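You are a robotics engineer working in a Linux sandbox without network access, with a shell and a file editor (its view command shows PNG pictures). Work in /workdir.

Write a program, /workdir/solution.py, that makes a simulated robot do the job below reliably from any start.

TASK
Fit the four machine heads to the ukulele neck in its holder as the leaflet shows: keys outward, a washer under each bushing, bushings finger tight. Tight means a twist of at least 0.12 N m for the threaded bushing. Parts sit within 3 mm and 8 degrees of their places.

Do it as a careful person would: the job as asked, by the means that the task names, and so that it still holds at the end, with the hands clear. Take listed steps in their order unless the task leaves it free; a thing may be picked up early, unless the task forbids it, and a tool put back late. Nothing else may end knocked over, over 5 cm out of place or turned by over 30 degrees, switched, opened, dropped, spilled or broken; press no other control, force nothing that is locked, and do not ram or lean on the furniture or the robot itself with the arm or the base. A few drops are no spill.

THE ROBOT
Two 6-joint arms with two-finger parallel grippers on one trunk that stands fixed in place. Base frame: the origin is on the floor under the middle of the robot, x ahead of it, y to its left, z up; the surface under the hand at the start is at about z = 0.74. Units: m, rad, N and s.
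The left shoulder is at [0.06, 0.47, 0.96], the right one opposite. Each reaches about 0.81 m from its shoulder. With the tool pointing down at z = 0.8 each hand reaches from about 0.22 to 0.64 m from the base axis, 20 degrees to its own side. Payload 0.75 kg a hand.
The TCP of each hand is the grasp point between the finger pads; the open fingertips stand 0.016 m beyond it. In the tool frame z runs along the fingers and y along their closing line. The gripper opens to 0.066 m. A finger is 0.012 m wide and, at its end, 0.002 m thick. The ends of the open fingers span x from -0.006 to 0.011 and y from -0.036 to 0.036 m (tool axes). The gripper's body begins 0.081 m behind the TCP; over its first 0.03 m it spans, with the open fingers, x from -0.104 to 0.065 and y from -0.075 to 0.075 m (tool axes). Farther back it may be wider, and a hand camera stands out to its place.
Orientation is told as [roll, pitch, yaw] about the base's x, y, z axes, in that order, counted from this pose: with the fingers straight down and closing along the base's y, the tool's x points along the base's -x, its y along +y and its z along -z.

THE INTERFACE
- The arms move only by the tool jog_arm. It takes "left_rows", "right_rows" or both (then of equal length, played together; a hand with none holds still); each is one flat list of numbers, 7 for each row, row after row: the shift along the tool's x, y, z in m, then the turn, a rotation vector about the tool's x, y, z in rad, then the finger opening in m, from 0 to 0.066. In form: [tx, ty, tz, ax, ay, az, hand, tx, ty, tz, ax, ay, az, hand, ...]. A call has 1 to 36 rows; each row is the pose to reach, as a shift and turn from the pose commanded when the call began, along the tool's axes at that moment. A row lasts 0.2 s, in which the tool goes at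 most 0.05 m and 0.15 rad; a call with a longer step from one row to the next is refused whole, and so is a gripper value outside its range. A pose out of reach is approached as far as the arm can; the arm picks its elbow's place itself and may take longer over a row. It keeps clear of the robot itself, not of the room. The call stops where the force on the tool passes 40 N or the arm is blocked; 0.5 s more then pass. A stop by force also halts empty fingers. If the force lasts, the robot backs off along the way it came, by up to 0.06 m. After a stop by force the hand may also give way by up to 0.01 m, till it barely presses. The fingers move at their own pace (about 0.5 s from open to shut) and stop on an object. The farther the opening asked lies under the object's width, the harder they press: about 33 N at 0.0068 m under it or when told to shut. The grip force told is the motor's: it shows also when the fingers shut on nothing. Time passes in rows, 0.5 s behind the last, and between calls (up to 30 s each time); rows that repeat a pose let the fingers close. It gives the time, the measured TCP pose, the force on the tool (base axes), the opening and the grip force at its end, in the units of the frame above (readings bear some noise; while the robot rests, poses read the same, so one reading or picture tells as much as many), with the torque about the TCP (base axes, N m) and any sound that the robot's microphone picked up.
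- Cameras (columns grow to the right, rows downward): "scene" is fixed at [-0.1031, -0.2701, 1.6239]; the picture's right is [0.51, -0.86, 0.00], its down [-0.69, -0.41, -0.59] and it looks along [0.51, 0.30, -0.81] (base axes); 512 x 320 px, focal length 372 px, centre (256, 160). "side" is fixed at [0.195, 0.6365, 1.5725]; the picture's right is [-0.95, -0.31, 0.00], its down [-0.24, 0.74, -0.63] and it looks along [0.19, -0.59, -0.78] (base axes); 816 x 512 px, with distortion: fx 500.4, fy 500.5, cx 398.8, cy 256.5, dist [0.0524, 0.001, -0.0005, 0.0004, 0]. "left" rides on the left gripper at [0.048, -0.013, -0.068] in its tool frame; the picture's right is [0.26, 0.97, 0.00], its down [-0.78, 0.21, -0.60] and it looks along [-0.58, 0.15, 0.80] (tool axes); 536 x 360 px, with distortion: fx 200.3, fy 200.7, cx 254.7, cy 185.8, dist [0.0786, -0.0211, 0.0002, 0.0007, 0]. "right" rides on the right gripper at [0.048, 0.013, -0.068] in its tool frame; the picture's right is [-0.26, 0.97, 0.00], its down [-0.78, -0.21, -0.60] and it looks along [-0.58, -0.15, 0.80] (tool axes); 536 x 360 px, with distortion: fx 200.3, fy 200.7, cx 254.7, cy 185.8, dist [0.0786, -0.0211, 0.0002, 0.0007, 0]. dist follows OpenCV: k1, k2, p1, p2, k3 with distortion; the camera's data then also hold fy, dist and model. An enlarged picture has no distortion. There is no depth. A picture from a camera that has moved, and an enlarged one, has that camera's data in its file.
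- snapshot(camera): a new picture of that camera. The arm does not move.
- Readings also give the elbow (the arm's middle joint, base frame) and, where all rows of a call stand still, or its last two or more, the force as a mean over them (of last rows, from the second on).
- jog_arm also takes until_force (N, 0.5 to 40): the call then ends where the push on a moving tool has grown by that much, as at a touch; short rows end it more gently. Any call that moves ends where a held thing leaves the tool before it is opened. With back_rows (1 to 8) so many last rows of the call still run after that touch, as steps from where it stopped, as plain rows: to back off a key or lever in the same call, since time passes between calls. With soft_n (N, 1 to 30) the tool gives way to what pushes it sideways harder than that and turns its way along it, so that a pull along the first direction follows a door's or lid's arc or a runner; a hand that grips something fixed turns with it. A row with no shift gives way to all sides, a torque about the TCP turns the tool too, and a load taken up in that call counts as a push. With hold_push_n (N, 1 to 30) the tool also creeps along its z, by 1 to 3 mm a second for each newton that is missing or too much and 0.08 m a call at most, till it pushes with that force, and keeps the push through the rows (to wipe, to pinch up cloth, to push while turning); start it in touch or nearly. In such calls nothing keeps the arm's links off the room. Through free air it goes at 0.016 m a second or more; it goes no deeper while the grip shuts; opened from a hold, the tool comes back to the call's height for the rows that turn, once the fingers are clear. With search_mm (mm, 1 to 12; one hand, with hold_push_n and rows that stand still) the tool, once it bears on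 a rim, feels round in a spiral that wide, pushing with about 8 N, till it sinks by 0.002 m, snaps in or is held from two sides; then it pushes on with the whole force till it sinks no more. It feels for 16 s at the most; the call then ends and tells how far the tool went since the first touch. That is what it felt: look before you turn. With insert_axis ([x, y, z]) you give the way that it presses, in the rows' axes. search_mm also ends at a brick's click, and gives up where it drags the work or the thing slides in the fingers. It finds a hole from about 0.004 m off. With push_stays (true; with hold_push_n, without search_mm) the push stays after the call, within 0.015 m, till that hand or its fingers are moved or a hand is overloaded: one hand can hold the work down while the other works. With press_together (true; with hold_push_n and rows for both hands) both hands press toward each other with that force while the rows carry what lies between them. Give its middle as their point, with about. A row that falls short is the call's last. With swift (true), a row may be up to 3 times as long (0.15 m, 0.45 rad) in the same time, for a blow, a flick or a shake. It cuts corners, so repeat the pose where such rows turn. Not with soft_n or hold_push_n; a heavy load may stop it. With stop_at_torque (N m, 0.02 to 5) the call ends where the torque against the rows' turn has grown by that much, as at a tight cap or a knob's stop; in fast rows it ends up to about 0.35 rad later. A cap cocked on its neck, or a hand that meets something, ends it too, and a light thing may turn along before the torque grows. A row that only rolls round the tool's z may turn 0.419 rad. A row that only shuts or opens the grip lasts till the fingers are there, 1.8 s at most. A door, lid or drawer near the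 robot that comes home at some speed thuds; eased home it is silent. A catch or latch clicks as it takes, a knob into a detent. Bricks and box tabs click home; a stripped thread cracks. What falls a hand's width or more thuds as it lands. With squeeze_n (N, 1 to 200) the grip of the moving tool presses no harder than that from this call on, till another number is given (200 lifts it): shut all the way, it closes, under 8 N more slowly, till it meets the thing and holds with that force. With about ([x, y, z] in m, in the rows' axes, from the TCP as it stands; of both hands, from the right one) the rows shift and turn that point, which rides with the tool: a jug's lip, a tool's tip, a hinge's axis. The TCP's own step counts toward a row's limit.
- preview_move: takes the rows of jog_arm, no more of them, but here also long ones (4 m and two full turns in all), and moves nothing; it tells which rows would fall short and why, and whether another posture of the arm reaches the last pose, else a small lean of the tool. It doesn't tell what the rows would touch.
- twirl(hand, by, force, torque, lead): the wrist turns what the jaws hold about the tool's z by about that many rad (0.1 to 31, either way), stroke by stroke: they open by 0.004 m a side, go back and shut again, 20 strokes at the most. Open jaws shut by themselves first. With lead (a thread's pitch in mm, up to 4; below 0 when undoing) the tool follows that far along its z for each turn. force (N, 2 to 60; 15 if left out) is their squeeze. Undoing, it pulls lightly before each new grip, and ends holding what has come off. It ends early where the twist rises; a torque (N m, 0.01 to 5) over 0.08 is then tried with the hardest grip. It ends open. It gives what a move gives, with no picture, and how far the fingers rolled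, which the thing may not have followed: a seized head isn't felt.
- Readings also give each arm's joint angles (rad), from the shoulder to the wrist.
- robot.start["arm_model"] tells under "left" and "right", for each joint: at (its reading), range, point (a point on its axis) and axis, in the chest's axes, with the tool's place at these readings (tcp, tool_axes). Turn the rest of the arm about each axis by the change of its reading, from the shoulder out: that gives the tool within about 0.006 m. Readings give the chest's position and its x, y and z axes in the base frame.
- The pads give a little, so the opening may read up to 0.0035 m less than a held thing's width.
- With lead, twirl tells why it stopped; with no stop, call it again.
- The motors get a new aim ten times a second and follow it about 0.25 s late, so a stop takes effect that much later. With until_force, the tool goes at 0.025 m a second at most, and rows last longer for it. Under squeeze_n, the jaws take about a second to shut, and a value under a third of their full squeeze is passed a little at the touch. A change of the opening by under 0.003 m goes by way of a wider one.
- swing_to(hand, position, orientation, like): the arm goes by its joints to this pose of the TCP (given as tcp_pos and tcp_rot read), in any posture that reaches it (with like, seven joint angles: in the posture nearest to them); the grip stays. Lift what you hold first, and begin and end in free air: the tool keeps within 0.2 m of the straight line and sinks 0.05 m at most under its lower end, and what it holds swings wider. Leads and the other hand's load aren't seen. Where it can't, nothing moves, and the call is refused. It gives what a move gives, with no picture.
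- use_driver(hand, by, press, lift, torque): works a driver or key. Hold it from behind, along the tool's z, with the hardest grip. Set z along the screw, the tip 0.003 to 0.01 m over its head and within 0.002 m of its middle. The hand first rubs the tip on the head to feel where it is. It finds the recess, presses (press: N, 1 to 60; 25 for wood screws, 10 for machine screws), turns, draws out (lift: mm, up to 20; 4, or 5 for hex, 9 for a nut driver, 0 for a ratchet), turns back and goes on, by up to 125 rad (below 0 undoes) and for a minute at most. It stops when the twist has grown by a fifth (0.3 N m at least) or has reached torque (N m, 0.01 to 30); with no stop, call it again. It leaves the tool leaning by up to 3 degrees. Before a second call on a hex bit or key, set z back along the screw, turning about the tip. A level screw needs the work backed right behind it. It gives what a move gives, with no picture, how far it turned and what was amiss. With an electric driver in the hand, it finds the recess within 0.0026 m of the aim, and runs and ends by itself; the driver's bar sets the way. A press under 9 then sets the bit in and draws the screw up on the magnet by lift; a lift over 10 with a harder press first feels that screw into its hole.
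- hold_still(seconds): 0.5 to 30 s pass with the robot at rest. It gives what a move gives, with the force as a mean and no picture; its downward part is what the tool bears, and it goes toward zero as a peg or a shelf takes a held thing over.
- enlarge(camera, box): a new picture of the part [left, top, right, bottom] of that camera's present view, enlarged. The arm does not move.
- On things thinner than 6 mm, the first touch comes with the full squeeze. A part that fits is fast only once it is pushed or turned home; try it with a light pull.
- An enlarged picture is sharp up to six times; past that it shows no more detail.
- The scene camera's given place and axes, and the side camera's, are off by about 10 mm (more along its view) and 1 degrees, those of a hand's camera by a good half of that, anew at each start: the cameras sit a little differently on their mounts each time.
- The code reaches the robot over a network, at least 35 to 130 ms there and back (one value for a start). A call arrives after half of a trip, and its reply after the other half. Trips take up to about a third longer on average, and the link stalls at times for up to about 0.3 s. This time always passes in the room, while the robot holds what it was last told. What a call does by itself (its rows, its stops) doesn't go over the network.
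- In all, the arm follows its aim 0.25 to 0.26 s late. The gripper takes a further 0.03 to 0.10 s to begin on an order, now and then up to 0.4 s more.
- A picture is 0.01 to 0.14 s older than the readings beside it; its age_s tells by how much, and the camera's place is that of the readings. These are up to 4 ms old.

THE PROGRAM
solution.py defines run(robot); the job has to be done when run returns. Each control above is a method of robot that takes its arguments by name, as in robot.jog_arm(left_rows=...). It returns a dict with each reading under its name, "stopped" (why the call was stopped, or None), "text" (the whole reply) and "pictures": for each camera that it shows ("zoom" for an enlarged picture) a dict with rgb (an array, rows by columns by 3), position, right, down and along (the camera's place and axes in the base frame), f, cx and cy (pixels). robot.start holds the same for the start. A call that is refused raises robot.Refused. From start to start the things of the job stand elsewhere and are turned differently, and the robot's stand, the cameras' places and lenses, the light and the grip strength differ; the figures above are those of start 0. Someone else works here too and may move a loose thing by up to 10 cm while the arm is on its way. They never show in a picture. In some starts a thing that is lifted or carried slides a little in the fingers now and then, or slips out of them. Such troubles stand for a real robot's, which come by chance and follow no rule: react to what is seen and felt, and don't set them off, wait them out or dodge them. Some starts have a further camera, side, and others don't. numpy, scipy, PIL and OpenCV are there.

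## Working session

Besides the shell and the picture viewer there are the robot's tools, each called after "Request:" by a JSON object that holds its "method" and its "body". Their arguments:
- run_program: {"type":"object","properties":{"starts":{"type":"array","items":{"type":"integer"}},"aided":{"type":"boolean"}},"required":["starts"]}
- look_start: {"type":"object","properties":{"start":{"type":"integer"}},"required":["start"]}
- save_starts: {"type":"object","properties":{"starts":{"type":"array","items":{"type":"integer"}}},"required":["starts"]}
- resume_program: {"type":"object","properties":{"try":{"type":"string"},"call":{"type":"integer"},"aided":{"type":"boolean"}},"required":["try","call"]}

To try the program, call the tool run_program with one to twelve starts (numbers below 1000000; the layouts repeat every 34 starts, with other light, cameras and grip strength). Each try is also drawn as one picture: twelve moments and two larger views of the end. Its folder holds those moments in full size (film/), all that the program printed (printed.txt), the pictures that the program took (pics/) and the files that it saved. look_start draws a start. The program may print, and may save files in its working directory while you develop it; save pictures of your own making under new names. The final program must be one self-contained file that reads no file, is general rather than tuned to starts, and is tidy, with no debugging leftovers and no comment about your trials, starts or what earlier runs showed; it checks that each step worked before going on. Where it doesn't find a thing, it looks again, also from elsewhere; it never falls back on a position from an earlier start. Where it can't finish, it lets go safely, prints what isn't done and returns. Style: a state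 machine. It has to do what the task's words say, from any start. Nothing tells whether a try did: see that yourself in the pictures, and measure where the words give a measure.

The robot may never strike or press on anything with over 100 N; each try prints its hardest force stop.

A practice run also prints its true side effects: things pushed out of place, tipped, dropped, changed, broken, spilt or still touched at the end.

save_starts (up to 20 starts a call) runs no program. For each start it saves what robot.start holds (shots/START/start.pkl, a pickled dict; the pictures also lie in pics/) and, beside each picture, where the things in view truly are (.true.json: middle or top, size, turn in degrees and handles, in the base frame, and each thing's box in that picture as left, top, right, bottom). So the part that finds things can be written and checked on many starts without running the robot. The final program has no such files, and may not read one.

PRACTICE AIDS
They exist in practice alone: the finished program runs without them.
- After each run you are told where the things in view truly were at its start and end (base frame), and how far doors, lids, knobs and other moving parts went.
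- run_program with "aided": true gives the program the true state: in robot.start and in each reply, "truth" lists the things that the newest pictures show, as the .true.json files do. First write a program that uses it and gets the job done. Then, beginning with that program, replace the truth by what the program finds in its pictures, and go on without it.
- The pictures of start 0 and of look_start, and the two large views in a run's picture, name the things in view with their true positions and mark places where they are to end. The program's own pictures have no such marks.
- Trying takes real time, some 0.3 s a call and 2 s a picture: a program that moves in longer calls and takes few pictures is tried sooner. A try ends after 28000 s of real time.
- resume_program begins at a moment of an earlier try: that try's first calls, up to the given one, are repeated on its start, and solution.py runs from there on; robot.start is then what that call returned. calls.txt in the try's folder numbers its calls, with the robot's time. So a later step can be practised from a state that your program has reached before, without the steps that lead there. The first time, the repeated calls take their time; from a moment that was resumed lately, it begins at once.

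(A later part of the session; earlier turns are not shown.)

```bash
cd /workdir && sed -n 1480,1830p solution.py
```

```text
        doubts = []
        while len(unseen) and self.missing(kinds):
            together = (abs(unseen[:, None, :2] - unseen[:, :2]) < TILE).all(2)
            nearest = norm(unseen - point).argmin()
            patch = together[(together.sum(1) * together[nearest]).argmax()]
            point = unseen[patch].mean(0)
            arm = self.watch(point, slant)
            if arm:
                view = arm.look(point + at(oblong(*TILE / MM + 15), 10))
                room = (unseen[:, None] + around(0.016)).reshape(-1, 3)
                seen = view.shows(room).reshape(len(unseen), -1).all(1) & (abs(unseen - point)[:, :2] < TILE + 0.03).all(1)
                patch = seen if (seen & patch).sum() > patch.sum() / 4 else seen | patch
                doubts += self.take_stock(arm, view, self.missing(kinds), point, TILE + 0.035, (0.0, 0.045)[:1 + again])
            unseen = unseen[~patch]
        self.settle(doubts)

    def survey(self):
        """Finds all loose things anew."""
        self.parts = [part for part in self.parts if part.post is not None]
        self.find_large()
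        for again in (False, True):
            self.sweep((12, 28, 20, 4)[self.surveys % 4] * DEG, again)
            self.surveys += 1

    def stops(self, kind, steepest):
        """Poses in which a part may be put down: washers on the board's ridges, the others on the free table."""
        board, terrain = self.loose(BOARDS)[0], self.terrain()
        if kind is WASHERS:
            ridges = [board.pose @ pose(point) for point in at(RIDGES, 18)]
            return [level(M[:3, 3], yaw) for M in ridges for yaw in np.arange(0, 360, 10) * DEG
                    if not any(part.kind.small and norm(part.middle - M[:3, 3]) < 0.025 and part not in self.in_hand()
                               for part in self.parts)]
        free = (terrain.heights <= terrain.table + MM).astype(np.uint8)
        clear = cv2.distanceTransform(free, cv2.DIST_L2, 5) * terrain.GRAIN
        low, high = self.holder[:2, 3] + FREE_TABLE
        grid = np.mgrid[max(low[0], 0.25):high[0]:0.01, low[1]:high[1]:0.01].reshape(2, -1).T
        room = clear[tuple(np.round((grid - terrain.LOW) / terrain.GRAIN).astype(int).T)] - 0.03
        merit, spots = np.where(room > 0, np.minimum(room, 0.035) - 0.15 * norm(grid - [0.33, 0]), -np.inf), []
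        while len(spots) < 8 and merit.max() > -np.inf:
            spots.append(np.r_[grid[merit.argmax()], terrain.table])
            merit[norm(grid - spots[-1][:2]) < 0.07] = -np.inf
        rests = [shifted(rest, -carry(rest, kind.shape.middle) * [1, 1, 0]) for rest in kind.rests if lean(rest) < steepest]
        poses = (level(spot, yaw) @ rest for spot in spots for rest in rests for yaw in np.arange(0, 360, 30) * DEG)
        return [M for M in poses if terrain.room(M, kind.shape.points[::5]) > -MM]

    def edge_risk(self, poses):
        """The cost of poses near the table's edges, over which a part that slips may roll."""
        inside = (np.array(poses)[:, :2, 3] - self.holder[:2, 3] - FREE_TABLE[0]).min(1)
        return np.maximum(0.08 - inside, 0) / 0.04

    def in_hand(self):
        return [arm.part for arm in self.arms if arm.part]


# ---------------------------------------------------------------------------------------------
# Handling: what one hand does with one part
# ---------------------------------------------------------------------------------------------

# For turning a bushing: the squeeze, the opening between strokes, and the opening that shows
# that the hexagon has stood still and forced the fingers apart, which takes over 0.2 N m.
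SQUEEZE, LOOSE, FORCED = 20, 28 * MM, 17.5 * MM
# The poses, from its seat, of a head that hangs on one rim of its pocket.
ON_ONE_RIM = np.array([pose(np.array([x, y, 3]) * MM, turn(np.array([12 * y, -15 * x, 0]) * DEG))
                       for x, y in ring(1, corners=4)])


def spanner(point, yaw, tilt):
    """The tool pose that grips the hexagon of a bushing at that point, just clear of the washer."""
    return pose(point) @ grasp((0, 0, BARREL + 1 + 4 * np.cos(tilt) + 5 * abs(np.sin(tilt))), yaw, tilt, 4)


class Hands(Bench):
    def seat(self, kind, post):
        """The pose of a part that is fitted right."""
        if kind is NECKS:
            return self.holder @ pose(Z * kind.seat)
        return self.holder @ level((*POSTS[post] * MM, kind.seat), np.sign(POSTS[post][1]) * np.pi / 2)

    def askew(self, kind, post):
        """The parts that lie at a post but don't sit right."""
        return [part for part in self.loose(kind)
                if part not in self.in_hand() and norm((part.pose - self.seat(kind, post))[:2, 3]) < 0.015]

    def assembly(self, *without):
        return [part.body for part in self.parts if part.post is not None and part not in without]

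    # Looking

    def check_hold(self, arm, steady=False):
        """Measures how the part sits in the fingers. If it has to be steady, it must not have turned."""
        kind, tool, load = arm.part.kind, arm.tool, arm.load
        if not arm.holds:
            raise Setback(f"the {kind.name} isn't felt in the fingers")
        if kind.flats and arm.gap < kind.width + 0.5 * MM:
            flat = max((load[:3, :3] @ flat for flat in kind.flats), key=tool[:3, 1].dot)
            load = turned(load, swing(flat, tool[:3, 1]), carry(tool, PAD))
        view = arm.look(carry(load, kind.shape.middle + (kind.shape.corners - kind.shape.middle) * 1.5))
        slides = sorted(itertools.product((0, -4, 4), (0, 4, 8, -4), (0, -15, 15, -35, 35)),
                        key=lambda slide: norm(slide * np.array([4, 4, 1])))
        guesses = (shifted(turned(load, turn(tool[:3, 1] * angle * DEG * (1 if kind.small else 0.15)), carry(tool, PAD)),
                           tool[:3, :3] @ [x, 0, z] * MM) for x, z, angle in slides)
        spread = [2 * MM, 1 * MM, 1.5 * MM, 1 * DEG, 4 * DEG, 3 * DEG]
        reaches = [2.5, 2, 1.5, 1, 0.7, 0.5, 0.5] if kind.small else [5, 4, 3, 2, 1.5, 1, 1]
        fit = best_fit(view, kind.shape, guesses, 0.5, spread, reaches, tool[:3, :3])
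        if fit.merit < 0.36:
            raise Setback(f"the {kind.name} isn't seen in the fingers")
        change, arm.held = norm(six(inverse(arm.load) @ fit.pose)[3:]), inverse(tool) @ fit.pose
        if steady and change > 6 * DEG:
            raise Setback(f"the {kind.name} has turned in the fingers")

    def look_past(self, arm, points):
        """A view of some points, in which the part in the hand counts as standing in the way."""
        view = arm.look(points)
        view.blockers += [(arm.part.kind.shape.solids, arm.load)] if arm.part else []
        return view

    def sight_seat(self, arm, kind, post):
        """Where the camera sees a part's seat to be, and a close view of it."""
        seat, reaches = self.seat(kind, post), [3, 2, 1.5, 1, 0.7, 0.5, 0.5]
        if arm.part:
            self.check_hold(arm, steady=True)
        view = self.look_past(arm, carry(seat, around(0.045)))
        neck, head = self.fitted(NECKS), self.fitted(HEADS, post)
        shape, M = (HOLDER, self.holder) if kind is HEADS else (NECK, neck.pose)
        held = view.blockers[:]
        view.blockers += self.assembly(neck) + [(HEAD.solids, seat)] * (kind is HEADS and not arm.part)
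        fit = Fit([view], shape, M, [1.5 * MM] * 3 + [0.4 * DEG] * 3, [4] + reaches)
        seat, seen = (carry(fit.pose @ inverse(M), seat[:3, 3]), True) if fit.merit > 0.3 else (seat[:3, 3], False)
        if kind is HEADS:
            view.blockers = held + self.assembly(head) + [(HOLDER.solids[:1], fit.pose)]
        else:
            view = self.look_past(arm, seat + np.vstack([around(0.014), around(0.007) + Z * kind.entry]))
            guess = pose(seat + Z * (kind.entry - POST * MM))
            top = Fit([view], POST_TOP, guess, [1 * MM, 1 * MM, 0.1 * MM] + [0.1 * DEG] * 3,
                      [3, 2.5, 2, 1.5, 1, 0.7, 0.5, 0.4])
            if top.merit > (0.3 if seen else 0.55):
                seat, seen = seat + (top.pose - guess)[:3, 3], True
            view.blockers.append(([prism(ring(4.95), 36, POST)], top.pose))
        if not seen:
            raise Setback(f"the {kind.name}'s place isn't seen")
        return seat, view

    def sight_fitted(self, arm, part, post):
        """Looks for a part at a post. Returns its pose and its offset from its seat, or None."""
        kind = part.kind
        seat, view = self.sight_seat(arm, kind, post)
        yaw = heading((part.pose if kind is BUSHINGS else self.seat(kind, post))[:, 0])
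        heights = np.clip(part.pose[2, 3] - self.seat(kind, post)[2, 3], 0, 7 * MM), 0, 3 * MM, 6 * MM
        guesses = (level(seat + Z * height, yaw + spin * DEG) for height in heights
                   for spin in ((0, 20, -20) if kind is BUSHINGS else (0,)))
        options = 0.58, [1 * MM] * 2 + [3 * MM, 2 * DEG, 2 * DEG, 10 * DEG], [3, 2.5, 2, 1.5, 1, 0.7, 0.5]
        fit = best_fit(view, kind.shape, guesses, *options)
        if kind is HEADS:
            tipped = best_fit(view, HEAD, level(seat, yaw) @ ON_ONE_RIM, *options)
            fit = tipped if tipped.merit > fit.merit + 0.06 else fit
            # A picture tells little of a head's distance, so it is taken to be where its ray passes the pocket's axis.
            ray, weights = unit(view.camera[:3, 3] - carry(fit.pose, Z * BODY * MM)), np.array([1, 1, 1 / 16])
            fit.pose = shifted(fit.pose, ray * ((seat - fit.pose[:3, 3]) * weights @ ray) / (ray * weights @ ray + 0.1))
        offset = fit.pose[:3, 3] - seat
        return (fit.pose, offset) if fit.merit > kind.least * 0.9 else None

    def judge(self, arm, part, post):
        """Looks whether a part sits right at a post, and notes it. Tells if it is seen there at all."""
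        kind, seen = part.kind, self.sight_fitted(arm, part, post)
        if seen:
            M, offset = seen
            highest = {HEADS: 1.7, WASHERS: 2.2, BUSHINGS: 8.5}[kind] * MM
            sits = norm(offset[:2]) < 2.5 * MM and offset[2] < highest and lean(M) < 5 * DEG
            part.pose, part.post = pose(self.seat(kind, post)[:3, 3] + offset, M[:3, :3]), post if sits else None
            part.tight = part.tight and sits and offset[2] < 1.5 * MM
        return bool(seen)

    # Picking up and putting down

    def lookout(self, arm, goal):
        """The tool pose, a little short of a grasp and not much tilted, from which the camera sees the whole part."""
        steep = max(0.0, np.arcsin(-goal[2, 0]) - 32 * DEG)
        tool = goal @ turned(np.eye(4), turn(Y * steep), -Z * arm.chain.hand)
        tool[2, 3] = goal[2, 3] + 0.04
        room = self.terrain().hand_room(tool, arm.opening) if steep else np.inf
        return arm.within_reach(shifted(tool, Z * max(0.0, 0.015 - room)))

    def pick_up(self, arm, part, grip, opening):
        kind = part.kind
        self.use(arm)
        arm.grip(opening, squeeze_n=200)
        for _ in range(3):
            expected = part.pose @ grip
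            self.travel(arm, self.lookout(arm, expected), blind=norm(arm.tool[:3, 3] - part.middle) > 0.12)
            if not (self.examine(arm, part) or self.second_look(part, [arm])):
                self.parts.remove(part)
                raise Setback(f"the {kind.name} is no longer there")
            goal, terrain = part.pose @ grip, self.terrain(part)
            planned, needed = effort(arm, np.array([expected, goal]), (opening, kind.width), terrain, 11 * MM)
            if np.isinf(needed) or needed > min(planned, 20) + 3.5:
                raise Setback(f"the {kind.name} doesn't lie as it seemed to")
            if norm((goal - expected)[:3, 3]) < 5 * MM:
                break
        if norm((arm.tool - goal)[:2, 3]) > 0.012:
            self.travel(arm, shifted(goal, Z * 0.04))
        # Where the fingertips have next to no room, they feel for the ground.
        above = 2.5 * MM * (kind is WASHERS and terrain.hand_room(goal, kind.width, terrain.heights) < 1.5 * MM)
        arm.move(shifted(goal, Z * 0.02), shifted(goal, Z * above), pace=0.008)
        arm.hover(carry(goal, PAD), PAD, 0.7 * MM, above, 1.0 * MM, 10)
        if above:
            arm.sink(PAD, 5 * MM)
        arm.grip(0.0)
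        if not kind.spans(arm.gap):
            self.parts.remove(part)
            if 0.5 * MM < arm.gap < 3 * MM:
                # A washer caught by its faces is tipped, so that it falls flat and isn't left on its edge.
                arm.move(shifted(arm.tool @ turned(np.eye(4), turn(X * 14 * DEG), PAD), Z * 6 * MM), pace=0.005)
            arm.grip(opening)
            raise Setback(f"the fingers missed the {kind.name}")
        arm.part, arm.held, arm.picked_at = part, inverse(arm.tool) @ part.pose, goal
        arm.held[1, 3] -= carry(arm.held, carry(grip, PAD))[1]
        arm.lift(0.02)
        self.check_hold(arm)

    def bring(self, arm, goal, height, pace=0.008, **options):
        """Moves the held part in a straight line to some height over a pose."""
        arm.move(shifted(goal, Z * height) @ inverse(arm.held), pace=pace, **options)

    def carry_over(self, arm, goal, height):
        self.use(arm)
        self.travel(arm, shifted(goal, Z * height) @ inverse(arm.held))

    def let_go(self, arm):
        part = arm.part
        part.pose, arm.part = arm.load, None
        arm.grip(part.kind.opening)
        arm.lift(0.025, 0.008)
        return part

    def put_down(self, arm, goal):
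        kind = arm.part.kind
        self.carry_over(arm, goal, 0.03)
        self.bring(arm, goal, 0.012)
        self.check_hold(arm, steady=True)
        if kind is WASHERS:
            board, view = self.loose(BOARDS)[0], self.look_past(arm, carry(goal, around(0.07)))
            view.blockers += self.blockers(arm.part)
            fit = Fit([view], BOARD, board.pose, [2 * MM] * 2 + [1 * MM, 0.004, 0.004, 0.02], [4, 3, 2, 1.5, 1, 0.7, 0.7])
            if fit.merit > 0.3:
                goal = pose((fit.pose @ inverse(board.pose) @ goal)[:3, 3], goal[:3, :3])
        self.bring(arm, goal, 2.5 * MM, 0.005)
        arm.hover(goal[:3, 3], arm.held[:3, 3], 0.8 * MM, 2 * MM, 1 * MM, 8)
        arm.sink(arm.held[:3, 3], 3.5 * MM)
        self.let_go(arm).pose = goal

    def put_back(self, arm):
        """Lets go, low over the place that it came from, of a part whose pose in the fingers isn't known."""
        if arm.gap > 1 * MM:
            self.travel(arm, shifted(arm.picked_at, Z * 0.04))
            arm.move(shifted(arm.picked_at, Z * 0.006), pace=0.005, learn=0)
        self.parts.remove(self.let_go(arm))

    # Fitting

    def enter(self, arm, goal, post):
        """Brings the held part past the entry of its place; returns its seat as seen."""
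        kind = arm.part.kind
        self.carry_over(arm, goal, kind.entry + 0.025)
        for attempt in range(12):
            if attempt % 3 == 0:
                self.bring(arm, goal, kind.entry + (8 if kind is HEADS else 16) * MM)
                spin = turn(Z * (0, 0, 2.5, -2.5)[attempt // 3] * DEG)
                seat = pose(self.sight_seat(arm, kind, post)[0], spin @ goal[:3, :3])
            aim = shifted(seat, (attempt > 1) * 0.6 * MM * np.array([np.cos(2.4 * attempt), np.sin(2.4 * attempt), 0]))
            self.bring(arm, aim, kind.entry + 3 * MM, 0.005)
            arm.hover(aim[:3, 3] + Z * kind.entry, arm.held[:3, 3], 0.35 * MM, 2.5 * MM)
            arm.sink(arm.held[:3, 3], 10 * MM)
            if arm.load[2, 3] - seat[2, 3] < kind.entry - 3.2 * MM:
                return seat
            arm.lift(0.011, 0.004)
        raise Setback(f"the {kind.name} doesn't go in")

    def fit_part(self, arm, goal, post):
        kind = arm.part.kind
        seat = self.enter(arm, goal, post)
        if kind is WASHERS:
            # It is let go well centred, for the bushing to pass through, with the fingertips just clear.
            height = 2 * MM - carry(inverse(arm.held), hand_points(round(kind.width, 3))[0])[:, 2].min()
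            self.bring(arm, seat, height, 0.005)
            arm.hover(seat[:3, 3] + Z * height, arm.held[:3, 3], 0.8 * MM)
            seat[:3, 3] = self.sight_seat(arm, kind, post)[0]
            arm.hover(seat[:3, 3] + Z * height, arm.held[:3, 3], 0.3 * MM, height=1.2 * MM)
        elif kind is BUSHINGS:
            self.bring(arm, seat, 4.5 * MM, 0.003, learn=0)
        part = self.let_go(arm)
        part.pose = shifted(self.seat(kind, post), Z * 6 * MM * (kind is BUSHINGS))
        part.pose[:3, :3] = goal[:3, :3]
        self.parts.remove(part)
        if self.judge(arm, part, post):
            self.parts.append(part)
        if part.post is None:
            raise Setback(f"the {kind.name} doesn't sit right")

    def watch_neck(self, watcher):
        """Takes a camera to where it sees the headstock over the holder, clear of the hand that brings the neck."""
        point = self.seat(NECKS, 0)[:3, 3] + Z * 0.02
        tools = self.vantages(watcher, point, (0.2, 0.24), (14,), range(-40, 41, 10), range(0, 50, 5))
        tools = tools[(tools[:, :3, 3] - point) @ self.holder[:3, 0] > 0.04]
        if not len(tools):
            raise Setback(f"the {watcher.side} hand can't watch the neck")
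        self.out.add(watcher)
        watcher.grip(WIDE)
        self.travel(watcher, tools[tools[:, 2, 2].argmin()], blind=True)

    def sight_neck(self, watcher, guess):
        """The neck's pose, as a camera sees it over the holder, or None."""
        view = watcher.look(np.vstack([carry(guess, NECK.solids[0].corners), carry(self.holder, HOLDER.solids[1].corners)]))
        view.blockers.append((hand_solids(watcher.other.gap) + PALM, watcher.other.tool))
        by_holes = [Fit([view], HOLES, shifted(guess, Z * height * MM), [3 * MM] * 3 + [0.5 * DEG] * 3,
                        [5, 4, 3, 2, 1.5, 1]).pose for height in (0, 7, 14, -5)]
        neck = best_fit(view, NECK, [guess, *by_holes], 1, [2 * MM] * 3 + [1 * DEG] * 3, [2, 1.5, 1, 0.7, 0.7])
        view.blockers += [(NECK.solids, neck.pose)] + self.assembly(self.fitted(NECKS))
        holder = Fit([view], HOLDER, self.holder, [1.5 * MM] * 3 + [0.3 * DEG] * 3, [3, 2, 1.5, 1, 0.7, 0.7])
        seen = self.holder @ inverse(holder.pose) @ neck.pose
        return seen if min(neck.merit, holder.merit) > 0.3 else None

    def judge_neck(self, watcher, part):
        """Looks whether the neck sits right, and notes it. Tells if it is seen over the holder at all."""
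        seat = self.seat(NECKS, 0)
        seen = self.sight_neck(watcher, seat)
        if seen is not None:
            offset = (seen - seat)[:3, 3]
            sits = norm(offset[:2]) < 4 * MM and offset[2] < 2.8 * MM and lean(seen) < 2 * DEG
            part.pose, part.post = (seat, 0) if sits else (seen, None)
        return seen is not None

    def fit_neck(self, arm, goal):
        watcher, entry = arm.other, NECKS.entry
        self.carry_over(arm, goal, entry + 0.025)
        self.bring(arm, goal, entry + 0.01)
        self.check_hold(arm)
        self.watch_neck(watcher)

        def height_seen():
            seen = self.sight_neck(watcher, arm.load)
            if seen is None or not arm.holds:
                raise Setback("the neck isn't seen in the fingers over the holder")
            arm.held = inverse(arm.tool) @ seen
            return arm.load[2, 3] - goal[2, 3]

        def lower(height):
            """Takes the neck to a height over its seat."""
            self.bring(arm, goal, height, 0.004, learn=float(height > entry))
            if arm.load[2, 3] - goal[2, 3] < height + 5 * MM:
                arm.hover(goal[:3, 3] + Z * height, arm.held[:3, 3], 0.6 * MM)
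            if height_seen() > height + 5 * MM and height < entry:
```

```bash
cd /workdir && sed -n 1830,2154p solution.py
```

```text
            if height_seen() > height + 5 * MM and height < entry:
                raise Setback("the neck catches on the posts")

        height_seen()
        for ledge, name in ((entry, "posts"), (7.5 * MM, "heads")):
            lower(ledge + 5 * MM)
            for _ in range(4):
                lower(ledge + 3.5 * MM)
                arm.hover(goal[:3, 3] + Z * ledge, arm.held[:3, 3], 0.5 * MM, 3 * MM)
                arm.sink(arm.held[:3, 3], 12 * MM)
                if height_seen() < ledge - 3 * MM:
                    break
            else:
                raise Setback(f"the neck catches on the {name}")
        part = self.let_go(arm)
        self.judge_neck(watcher, part)
        if part.post is None:
            raise Setback("the neck doesn't sit right")

    # Screwing

    def room_to_turn(self, part):
        """The arm, the middle yaw and the tilt with which strokes of a sixth of a turn are easiest."""
        tilts, yaws = np.arange(-10, 56, 2.5) * DEG, np.arange(0, 360, 10) * DEG
        tools = np.array([[spanner(self.seat(BUSHINGS, part.post)[:3, 3], yaw, tilt) for yaw in yaws] for tilt in tilts])
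        terrain = self.terrain(*(other for other in self.parts if other.kind.small and other.post == part.post))
        for slack in np.arange(3, 12, 2) * MM:
            costs = np.array([effort(arm, tools, (LOOSE, BUSHINGS.width), terrain, slack) for arm in self.arms])
            costs = sum(np.roll(costs if abs(k) < 4 else np.minimum(costs, 20), k, axis=2) for k in range(-4, 5))
            if np.isfinite(costs.min()):
                arm, tilt, yaw = np.unravel_index(costs.argmin(), costs.shape)
                return self.arms[arm], yaws[yaw], tilts[tilt]
        raise Setback("no hand has room to turn the bushing")

    def screw_down(self, part):
        """Turns a bushing, stroke by stroke, until it stands still on its seat and forces the fingers apart."""
        arm, middle, tilt = self.room_to_turn(part)
        point, yaw, heights, forced = part.pose[:3, 3], middle, [], False

        def swing_round(to, opening, **options):
            nonlocal yaw
            yaws = np.linspace(yaw, to, int(abs(to - yaw) / (6.1 * DEG)) + 2)[1:]
            joints = arm.path([spanner(point, y, tilt) for y in yaws], 0.04)
            joints = [arm.command - arm.lead] * 2 * (opening != arm.opening) + joints + joints[-1:]
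            arm.drive(joints, [opening] * len(joints), **options)
            yaw = to

        self.use(arm)
        arm.grip(LOOSE)
        self.travel(arm, shifted(spanner(point, yaw, tilt), Z * 0.03))
        while True:
            seen = self.sight_fitted(arm, part, part.post)
            if not seen:
                raise Setback("the bushing isn't seen on its post")
            point, height = seen[0][:3, 3], seen[1][2]
            part.pose = level(self.seat(BUSHINGS, part.post)[:3, 3] + Z * height, heading(seen[0][:, 0]))
            if forced and height < 1.3 * MM:
                break
            if len(heights) > 2 and heights[-3] - height < 0.8 * MM:
                raise Setback("the bushing doesn't go down")
            start = middle + 35 * DEG - (middle + 35 * DEG - heading(part.pose[:, 0])) % (60 * DEG)
            if not heights:
                arm.move(spanner(point, yaw, tilt), pace=0.008)
            heights, forced = heights + [height], False
            for _ in range(7):
                swing_round(start, LOOSE)
                arm.hover(carry(spanner(point, yaw, tilt), PAD), PAD, 1.2 * MM, height=0.9 * MM, tries=6)
                for end in (middle, middle - 30 * DEG):
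                    if end < yaw:
                        swing_round(end, 0.0, learn=0, squeeze_n=SQUEEZE)
                        forced = arm.gap > FORCED
                    if forced:
                        break
                if forced:
                    break
                part.pose = turned(part.pose, turn(Z * (yaw - start)), part.pose[:3, 3])
                point, start = point - Z * (start - yaw) / (2 * np.pi) * MM, middle + 30 * DEG
            swing_round(middle, LOOSE)
        part.tight = True
        arm.lift(0.03)


# ---------------------------------------------------------------------------------------------
# The job, as a state machine
# ---------------------------------------------------------------------------------------------

State = enum.Enum("State", "CALIBRATE SURVEY CHOOSE PICK PLACE TIGHTEN INSPECT INSPECT_NECK RECOVER GIVE_UP FINISH")
# So many setbacks and regrasps may follow one another without a part getting fitted.
PATIENCE = 12


class Job(Hands):
    """Each state is a method that returns the next state."""

    def __init__(self, robot):
        super().__init__(robot)
        self.calibrated, self.move, self.inspected = False, None, HEADS
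        self.tries, self.setbacks, self.best, self.neck_tries = 0, 0, 0, 0

    def slack_bushings(self):
        return [part for part in self.parts if part.kind is BUSHINGS and part.post is not None and not part.tight]

    def stage(self):
        """The kind of part whose turn it is."""
        return next((kind for kind in FITTINGS if self.open_posts(kind)), None)

    def inspection_due(self):
        """Whether what is fitted has to be looked over before the next part goes on."""
        return self.stage() not in (self.inspected, WASHERS)

    def next_move(self, kind):
        """The best move that keeps all margins or, if there is none, that cuts into them."""
        return self.plan(kind, 0.0) or self.plan(kind, 6 * MM) or self.plan(kind, 9 * MM)

    def plan(self, kind, slack):
        """The best move toward the open post that is hardest to get at."""
        planner, options = Planner(self.arms, kind, self.setbacks, slack), []
        every = {part: planner.start(part, self.terrain(part)) for part in self.in_hand() or self.loose(kind)}
        for post in self.open_posts(kind):
            yaws = np.arange(0, 360 if kind in (WASHERS, BUSHINGS) else 1, 10) * DEG
            goals = [self.seat(kind, post) @ level((0, 0, 0), yaw) for yaw in yaws]
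            terrain = self.terrain(*self.loose(NECKS)) if kind is NECKS else self.terrain(self.fitted(HEADS, post))
            raised = shifted(np.array(goals), Z * 6 * MM * (kind in (WASHERS, BUSHINGS)))
            options.append((2 * planner.efforts(raised, terrain), goals, post))
        stops, between, its_turn = None, None, kind is self.stage() and not self.inspection_due()
        for final, goals, post in sorted(options, key=lambda option: -option[0][..., :-1].min()):
            # A part that lies askew at a post has to be taken off before any other goes there.
            askew = self.askew(kind, post)
            starts = {part: start for part, start in every.items() if not askew or part in askew}
            if not starts:
                continue
            move = planner.best(starts, goals, post, final + (0 if its_turn else np.inf))
            if move.cost > final.min() + 7:
                if stops is None:
                    steepest = max(lean(planner.holding.load if planner.holding else part.pose) for part in every)
                    stops = self.stops(kind, steepest + 50 * DEG)
                    if stops:
                        risk = self.edge_risk(stops) * (kind is not WASHERS)
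                        between = planner.efforts(stops, self.terrain()) + risk[:, None, None]
                if stops:
                    move = min(move, planner.detour(starts, stops, between, final), key=lambda move: move.cost)
            if np.isfinite(move.cost):
                return move
        return None

    def stranded(self):
        """The loose parts that no hand could grip once the heads and the neck are in the way."""
        if self.fitted(NECKS):
            return []
        parts, fitted = [], []
        for loose, fixed in ((HEADS, HEADS), (BUSHINGS, NECKS)):
            fitted += [(fixed.shape.solids, self.seat(fixed, post)) for post in range(fixed.count)]
            terrain = self.terrain(*(part for part in self.parts if part.kind is not BOARDS), more=fitted)
            planner = Planner(self.arms, loose)
            parts += [part for part in self.loose(loose) if np.isinf(planner.start(part, terrain).min())]
        return parts

    def keen_move(self, parts):
        """The best grasp of one of some parts that are hard to get at, with the fingers just wide enough."""
        moves = []
        for part, arm in itertools.product(parts, self.arms):
            kind, (grips, costs) = part.kind, part.kind.keen_grasps
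            costs = costs + effort(arm, part.pose @ grips, (kind.narrow, kind.width), self.terrain(part), 8 * MM)
            costs += 0.1 * self.setbacks * np.random.default_rng(self.setbacks).random(len(costs))
            moves.append(Move(costs.min(), part, arm, grips[costs.argmin()], kind.narrow))
        return min((move for move in moves if np.isfinite(move.cost)), key=lambda move: move.cost, default=None)

    def do_calibrate(self):
        self.calibrate()
        self.calibrated = True
        return State.SURVEY

    def do_survey(self):
        self.survey()
        return State.CHOOSE

    def do_choose(self):
        """Chooses the next step, in the leaflet's order."""
        kind = self.stage()
        if self.slack_bushings():
            return State.TIGHTEN
        if self.neck_tries > 1 and any(part.kind is NECKS for part in self.in_hand()):
            # A neck that won't go on is put aside, for another look at the heads.
            self.neck_tries, self.inspected = 0, HEADS
        if self.inspection_due() and not self.in_hand():
            return State.INSPECT
        if kind is None:
            return State.FINISH
        if not self.loose(kind):
            raise Setback(f"no {kind.name} was found")
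        if self.in_hand():
            self.move = self.next_move(self.in_hand()[0].kind)
        else:
            self.move = self.keen_move(self.stranded()) or self.next_move(kind) or self.keen_move(self.loose(kind))
        if self.move is None:
            for arm in self.arms:
                if arm.part:
                    self.put_back(arm)
            self.parts = [part for part in self.parts if part not in self.loose(kind)]
            raise Setback(f"no {kind.name} can be taken to its place")
        return State.PLACE if self.in_hand() else State.PICK

    def do_pick(self):
        self.pick_up(self.move.arm, self.move.part, self.move.grip, self.move.opening)
        return State.CHOOSE

    def do_place(self):
        """Fits the held part, or puts it down to be gripped anew."""
        _, part, arm, _, _, goal, post = self.move
        if post is None:
            self.tries += 1
            self.put_down(arm, goal)
        elif part.kind is NECKS:
            self.neck_tries += 1
            self.fit_neck(arm, goal)
        else:
            self.fit_part(arm, goal, post)
        return State.CHOOSE

    def do_tighten(self):
        self.screw_down(self.slack_bushings()[0])
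        return State.CHOOSE

    def do_inspect(self):
        """Looks at what is uppermost at each post, and whether a lost part has landed there."""
        doubts = []
        for post in range(4):
            for kind in (BUSHINGS, WASHERS) if self.fitted(NECKS) else (HEADS,):
                part = self.fitted(kind, post) or next(iter(self.askew(kind, post)), None)
                if part or kind is self.stage() and self.missing([kind]):
                    doubts.append((part or Part(kind, self.seat(kind, post)), post))
                if part:
                    break
        arm = self.arms[0]
        self.use(arm)
        arm.grip(WIDE)
        # Only a slanting view shows whether a head is down in its pocket.
        tilts = range(5 if self.fitted(NECKS) else 30, 41, 5)
        tools = self.vantages(arm, self.holder[:3, 3] + Z * 0.04, (0.17,), (18,), range(-90, 91, 15), tilts)
        for tool in np.roll(varied(arm, tools, 4), -self.tries, axis=0):
            self.travel(arm, tool, blind=True)
            for part, post in doubts[:]:
                known = part in self.parts
                with contextlib.suppress(Setback):
                    if self.judge(arm, part, post) and (part.post is not None or not known):
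                        doubts.remove((part, post))
                        self.parts += [part] * (not known)
            if not any(part in self.parts for part, _ in doubts):
                break
        self.parts = [part for part in self.parts if (part, part.post) not in doubts]
        self.inspected = self.stage()
        return State.SURVEY if self.inspected and self.missing([self.inspected]) else State.CHOOSE

    def do_inspect_neck(self):
        """Looks whether a neck that is lost, or seemed askew, sits on the heads after all."""
        watcher, neck = self.arms[1], Part(NECKS, self.seat(NECKS, 0))
        self.use(watcher)
        self.watch_neck(watcher)
        seen = self.judge_neck(watcher, neck)
        self.parts = [part for part in self.parts if part.kind is not NECKS] + [neck] * seen
        return State.CHOOSE if seen else State.INSPECT

    def do_recover(self):
        """Takes the hands out of the work, and finds out what they hold."""
        for arm in self.arms:
            if arm not in self.out:
                continue
            # Fingers that lose their part down in the work may shut on something else.
            if arm.part and not arm.holds and self.terrain().hand_room(arm.tool, arm.gap) < 15 * MM:
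                self.parts.remove(self.let_go(arm))
            if not arm.part and arm.opening < 0.02:
                arm.grip(min(arm.gap + 0.012, WIDE))
            if not arm.part or arm.gap > 1 * MM:
                arm.lift(np.clip(0.86 - arm.tool[2, 3], 0.005, 0.045), 0.008)
            if arm.part:
                try:
                    self.check_hold(arm)
                except Setback:
                    self.put_back(arm)
        if not self.calibrated:
            return State.CALIBRATE
        if self.in_hand():
            return State.CHOOSE
        if self.missing([BOARDS]):
            return State.SURVEY
        kind = self.stage() or BUSHINGS
        if self.missing([kind]) or self.slack_bushings() or any(self.askew(kind, post) for post in self.open_posts(kind)):
            return State.INSPECT_NECK if kind is NECKS else State.INSPECT
        return State.CHOOSE

    def do_give_up(self):
        for arm in self.arms:
            if arm.part:
                self.put_back(arm)
        return State.FINISH

    def do_finish(self):
        for arm in self.arms:
            if not arm.part and arm.opening < 0.02:
                arm.grip(LOOSE)
            self.park(arm)

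    def run(self):
        state = State.CALIBRATE
        for _ in range(1000):
            try:
                state = getattr(self, "do_" + state.name.lower())()
            except (Setback, ValueError) as setback:
                print(f"{state.name.capitalize().replace('_', ' ')}: {setback}.")
                self.tries, self.setbacks = self.tries + 1, self.setbacks + 1
                state = {State.GIVE_UP: State.FINISH, State.FINISH: None}.get(state, State.RECOVER)
            done = sum((part.post is not None) + part.tight for part in self.parts)
            if done > self.best:
                self.best, self.tries = done, 0
            if state is None:
                break
            if self.tries > PATIENCE and state is not State.FINISH:
                state = State.GIVE_UP
        left = [f"{kind.name}: {len(self.open_posts(kind))} not fitted" for kind in FITTINGS if self.open_posts(kind)]
        left += [f"bushing: {len(self.slack_bushings())} not tight"] * bool(self.slack_bushings())
        print("Not done - " + "; ".join(left) + "." if left else "Done: all parts are fitted and the bushings are tight.")


def run(robot):
    Job(robot).run()
```

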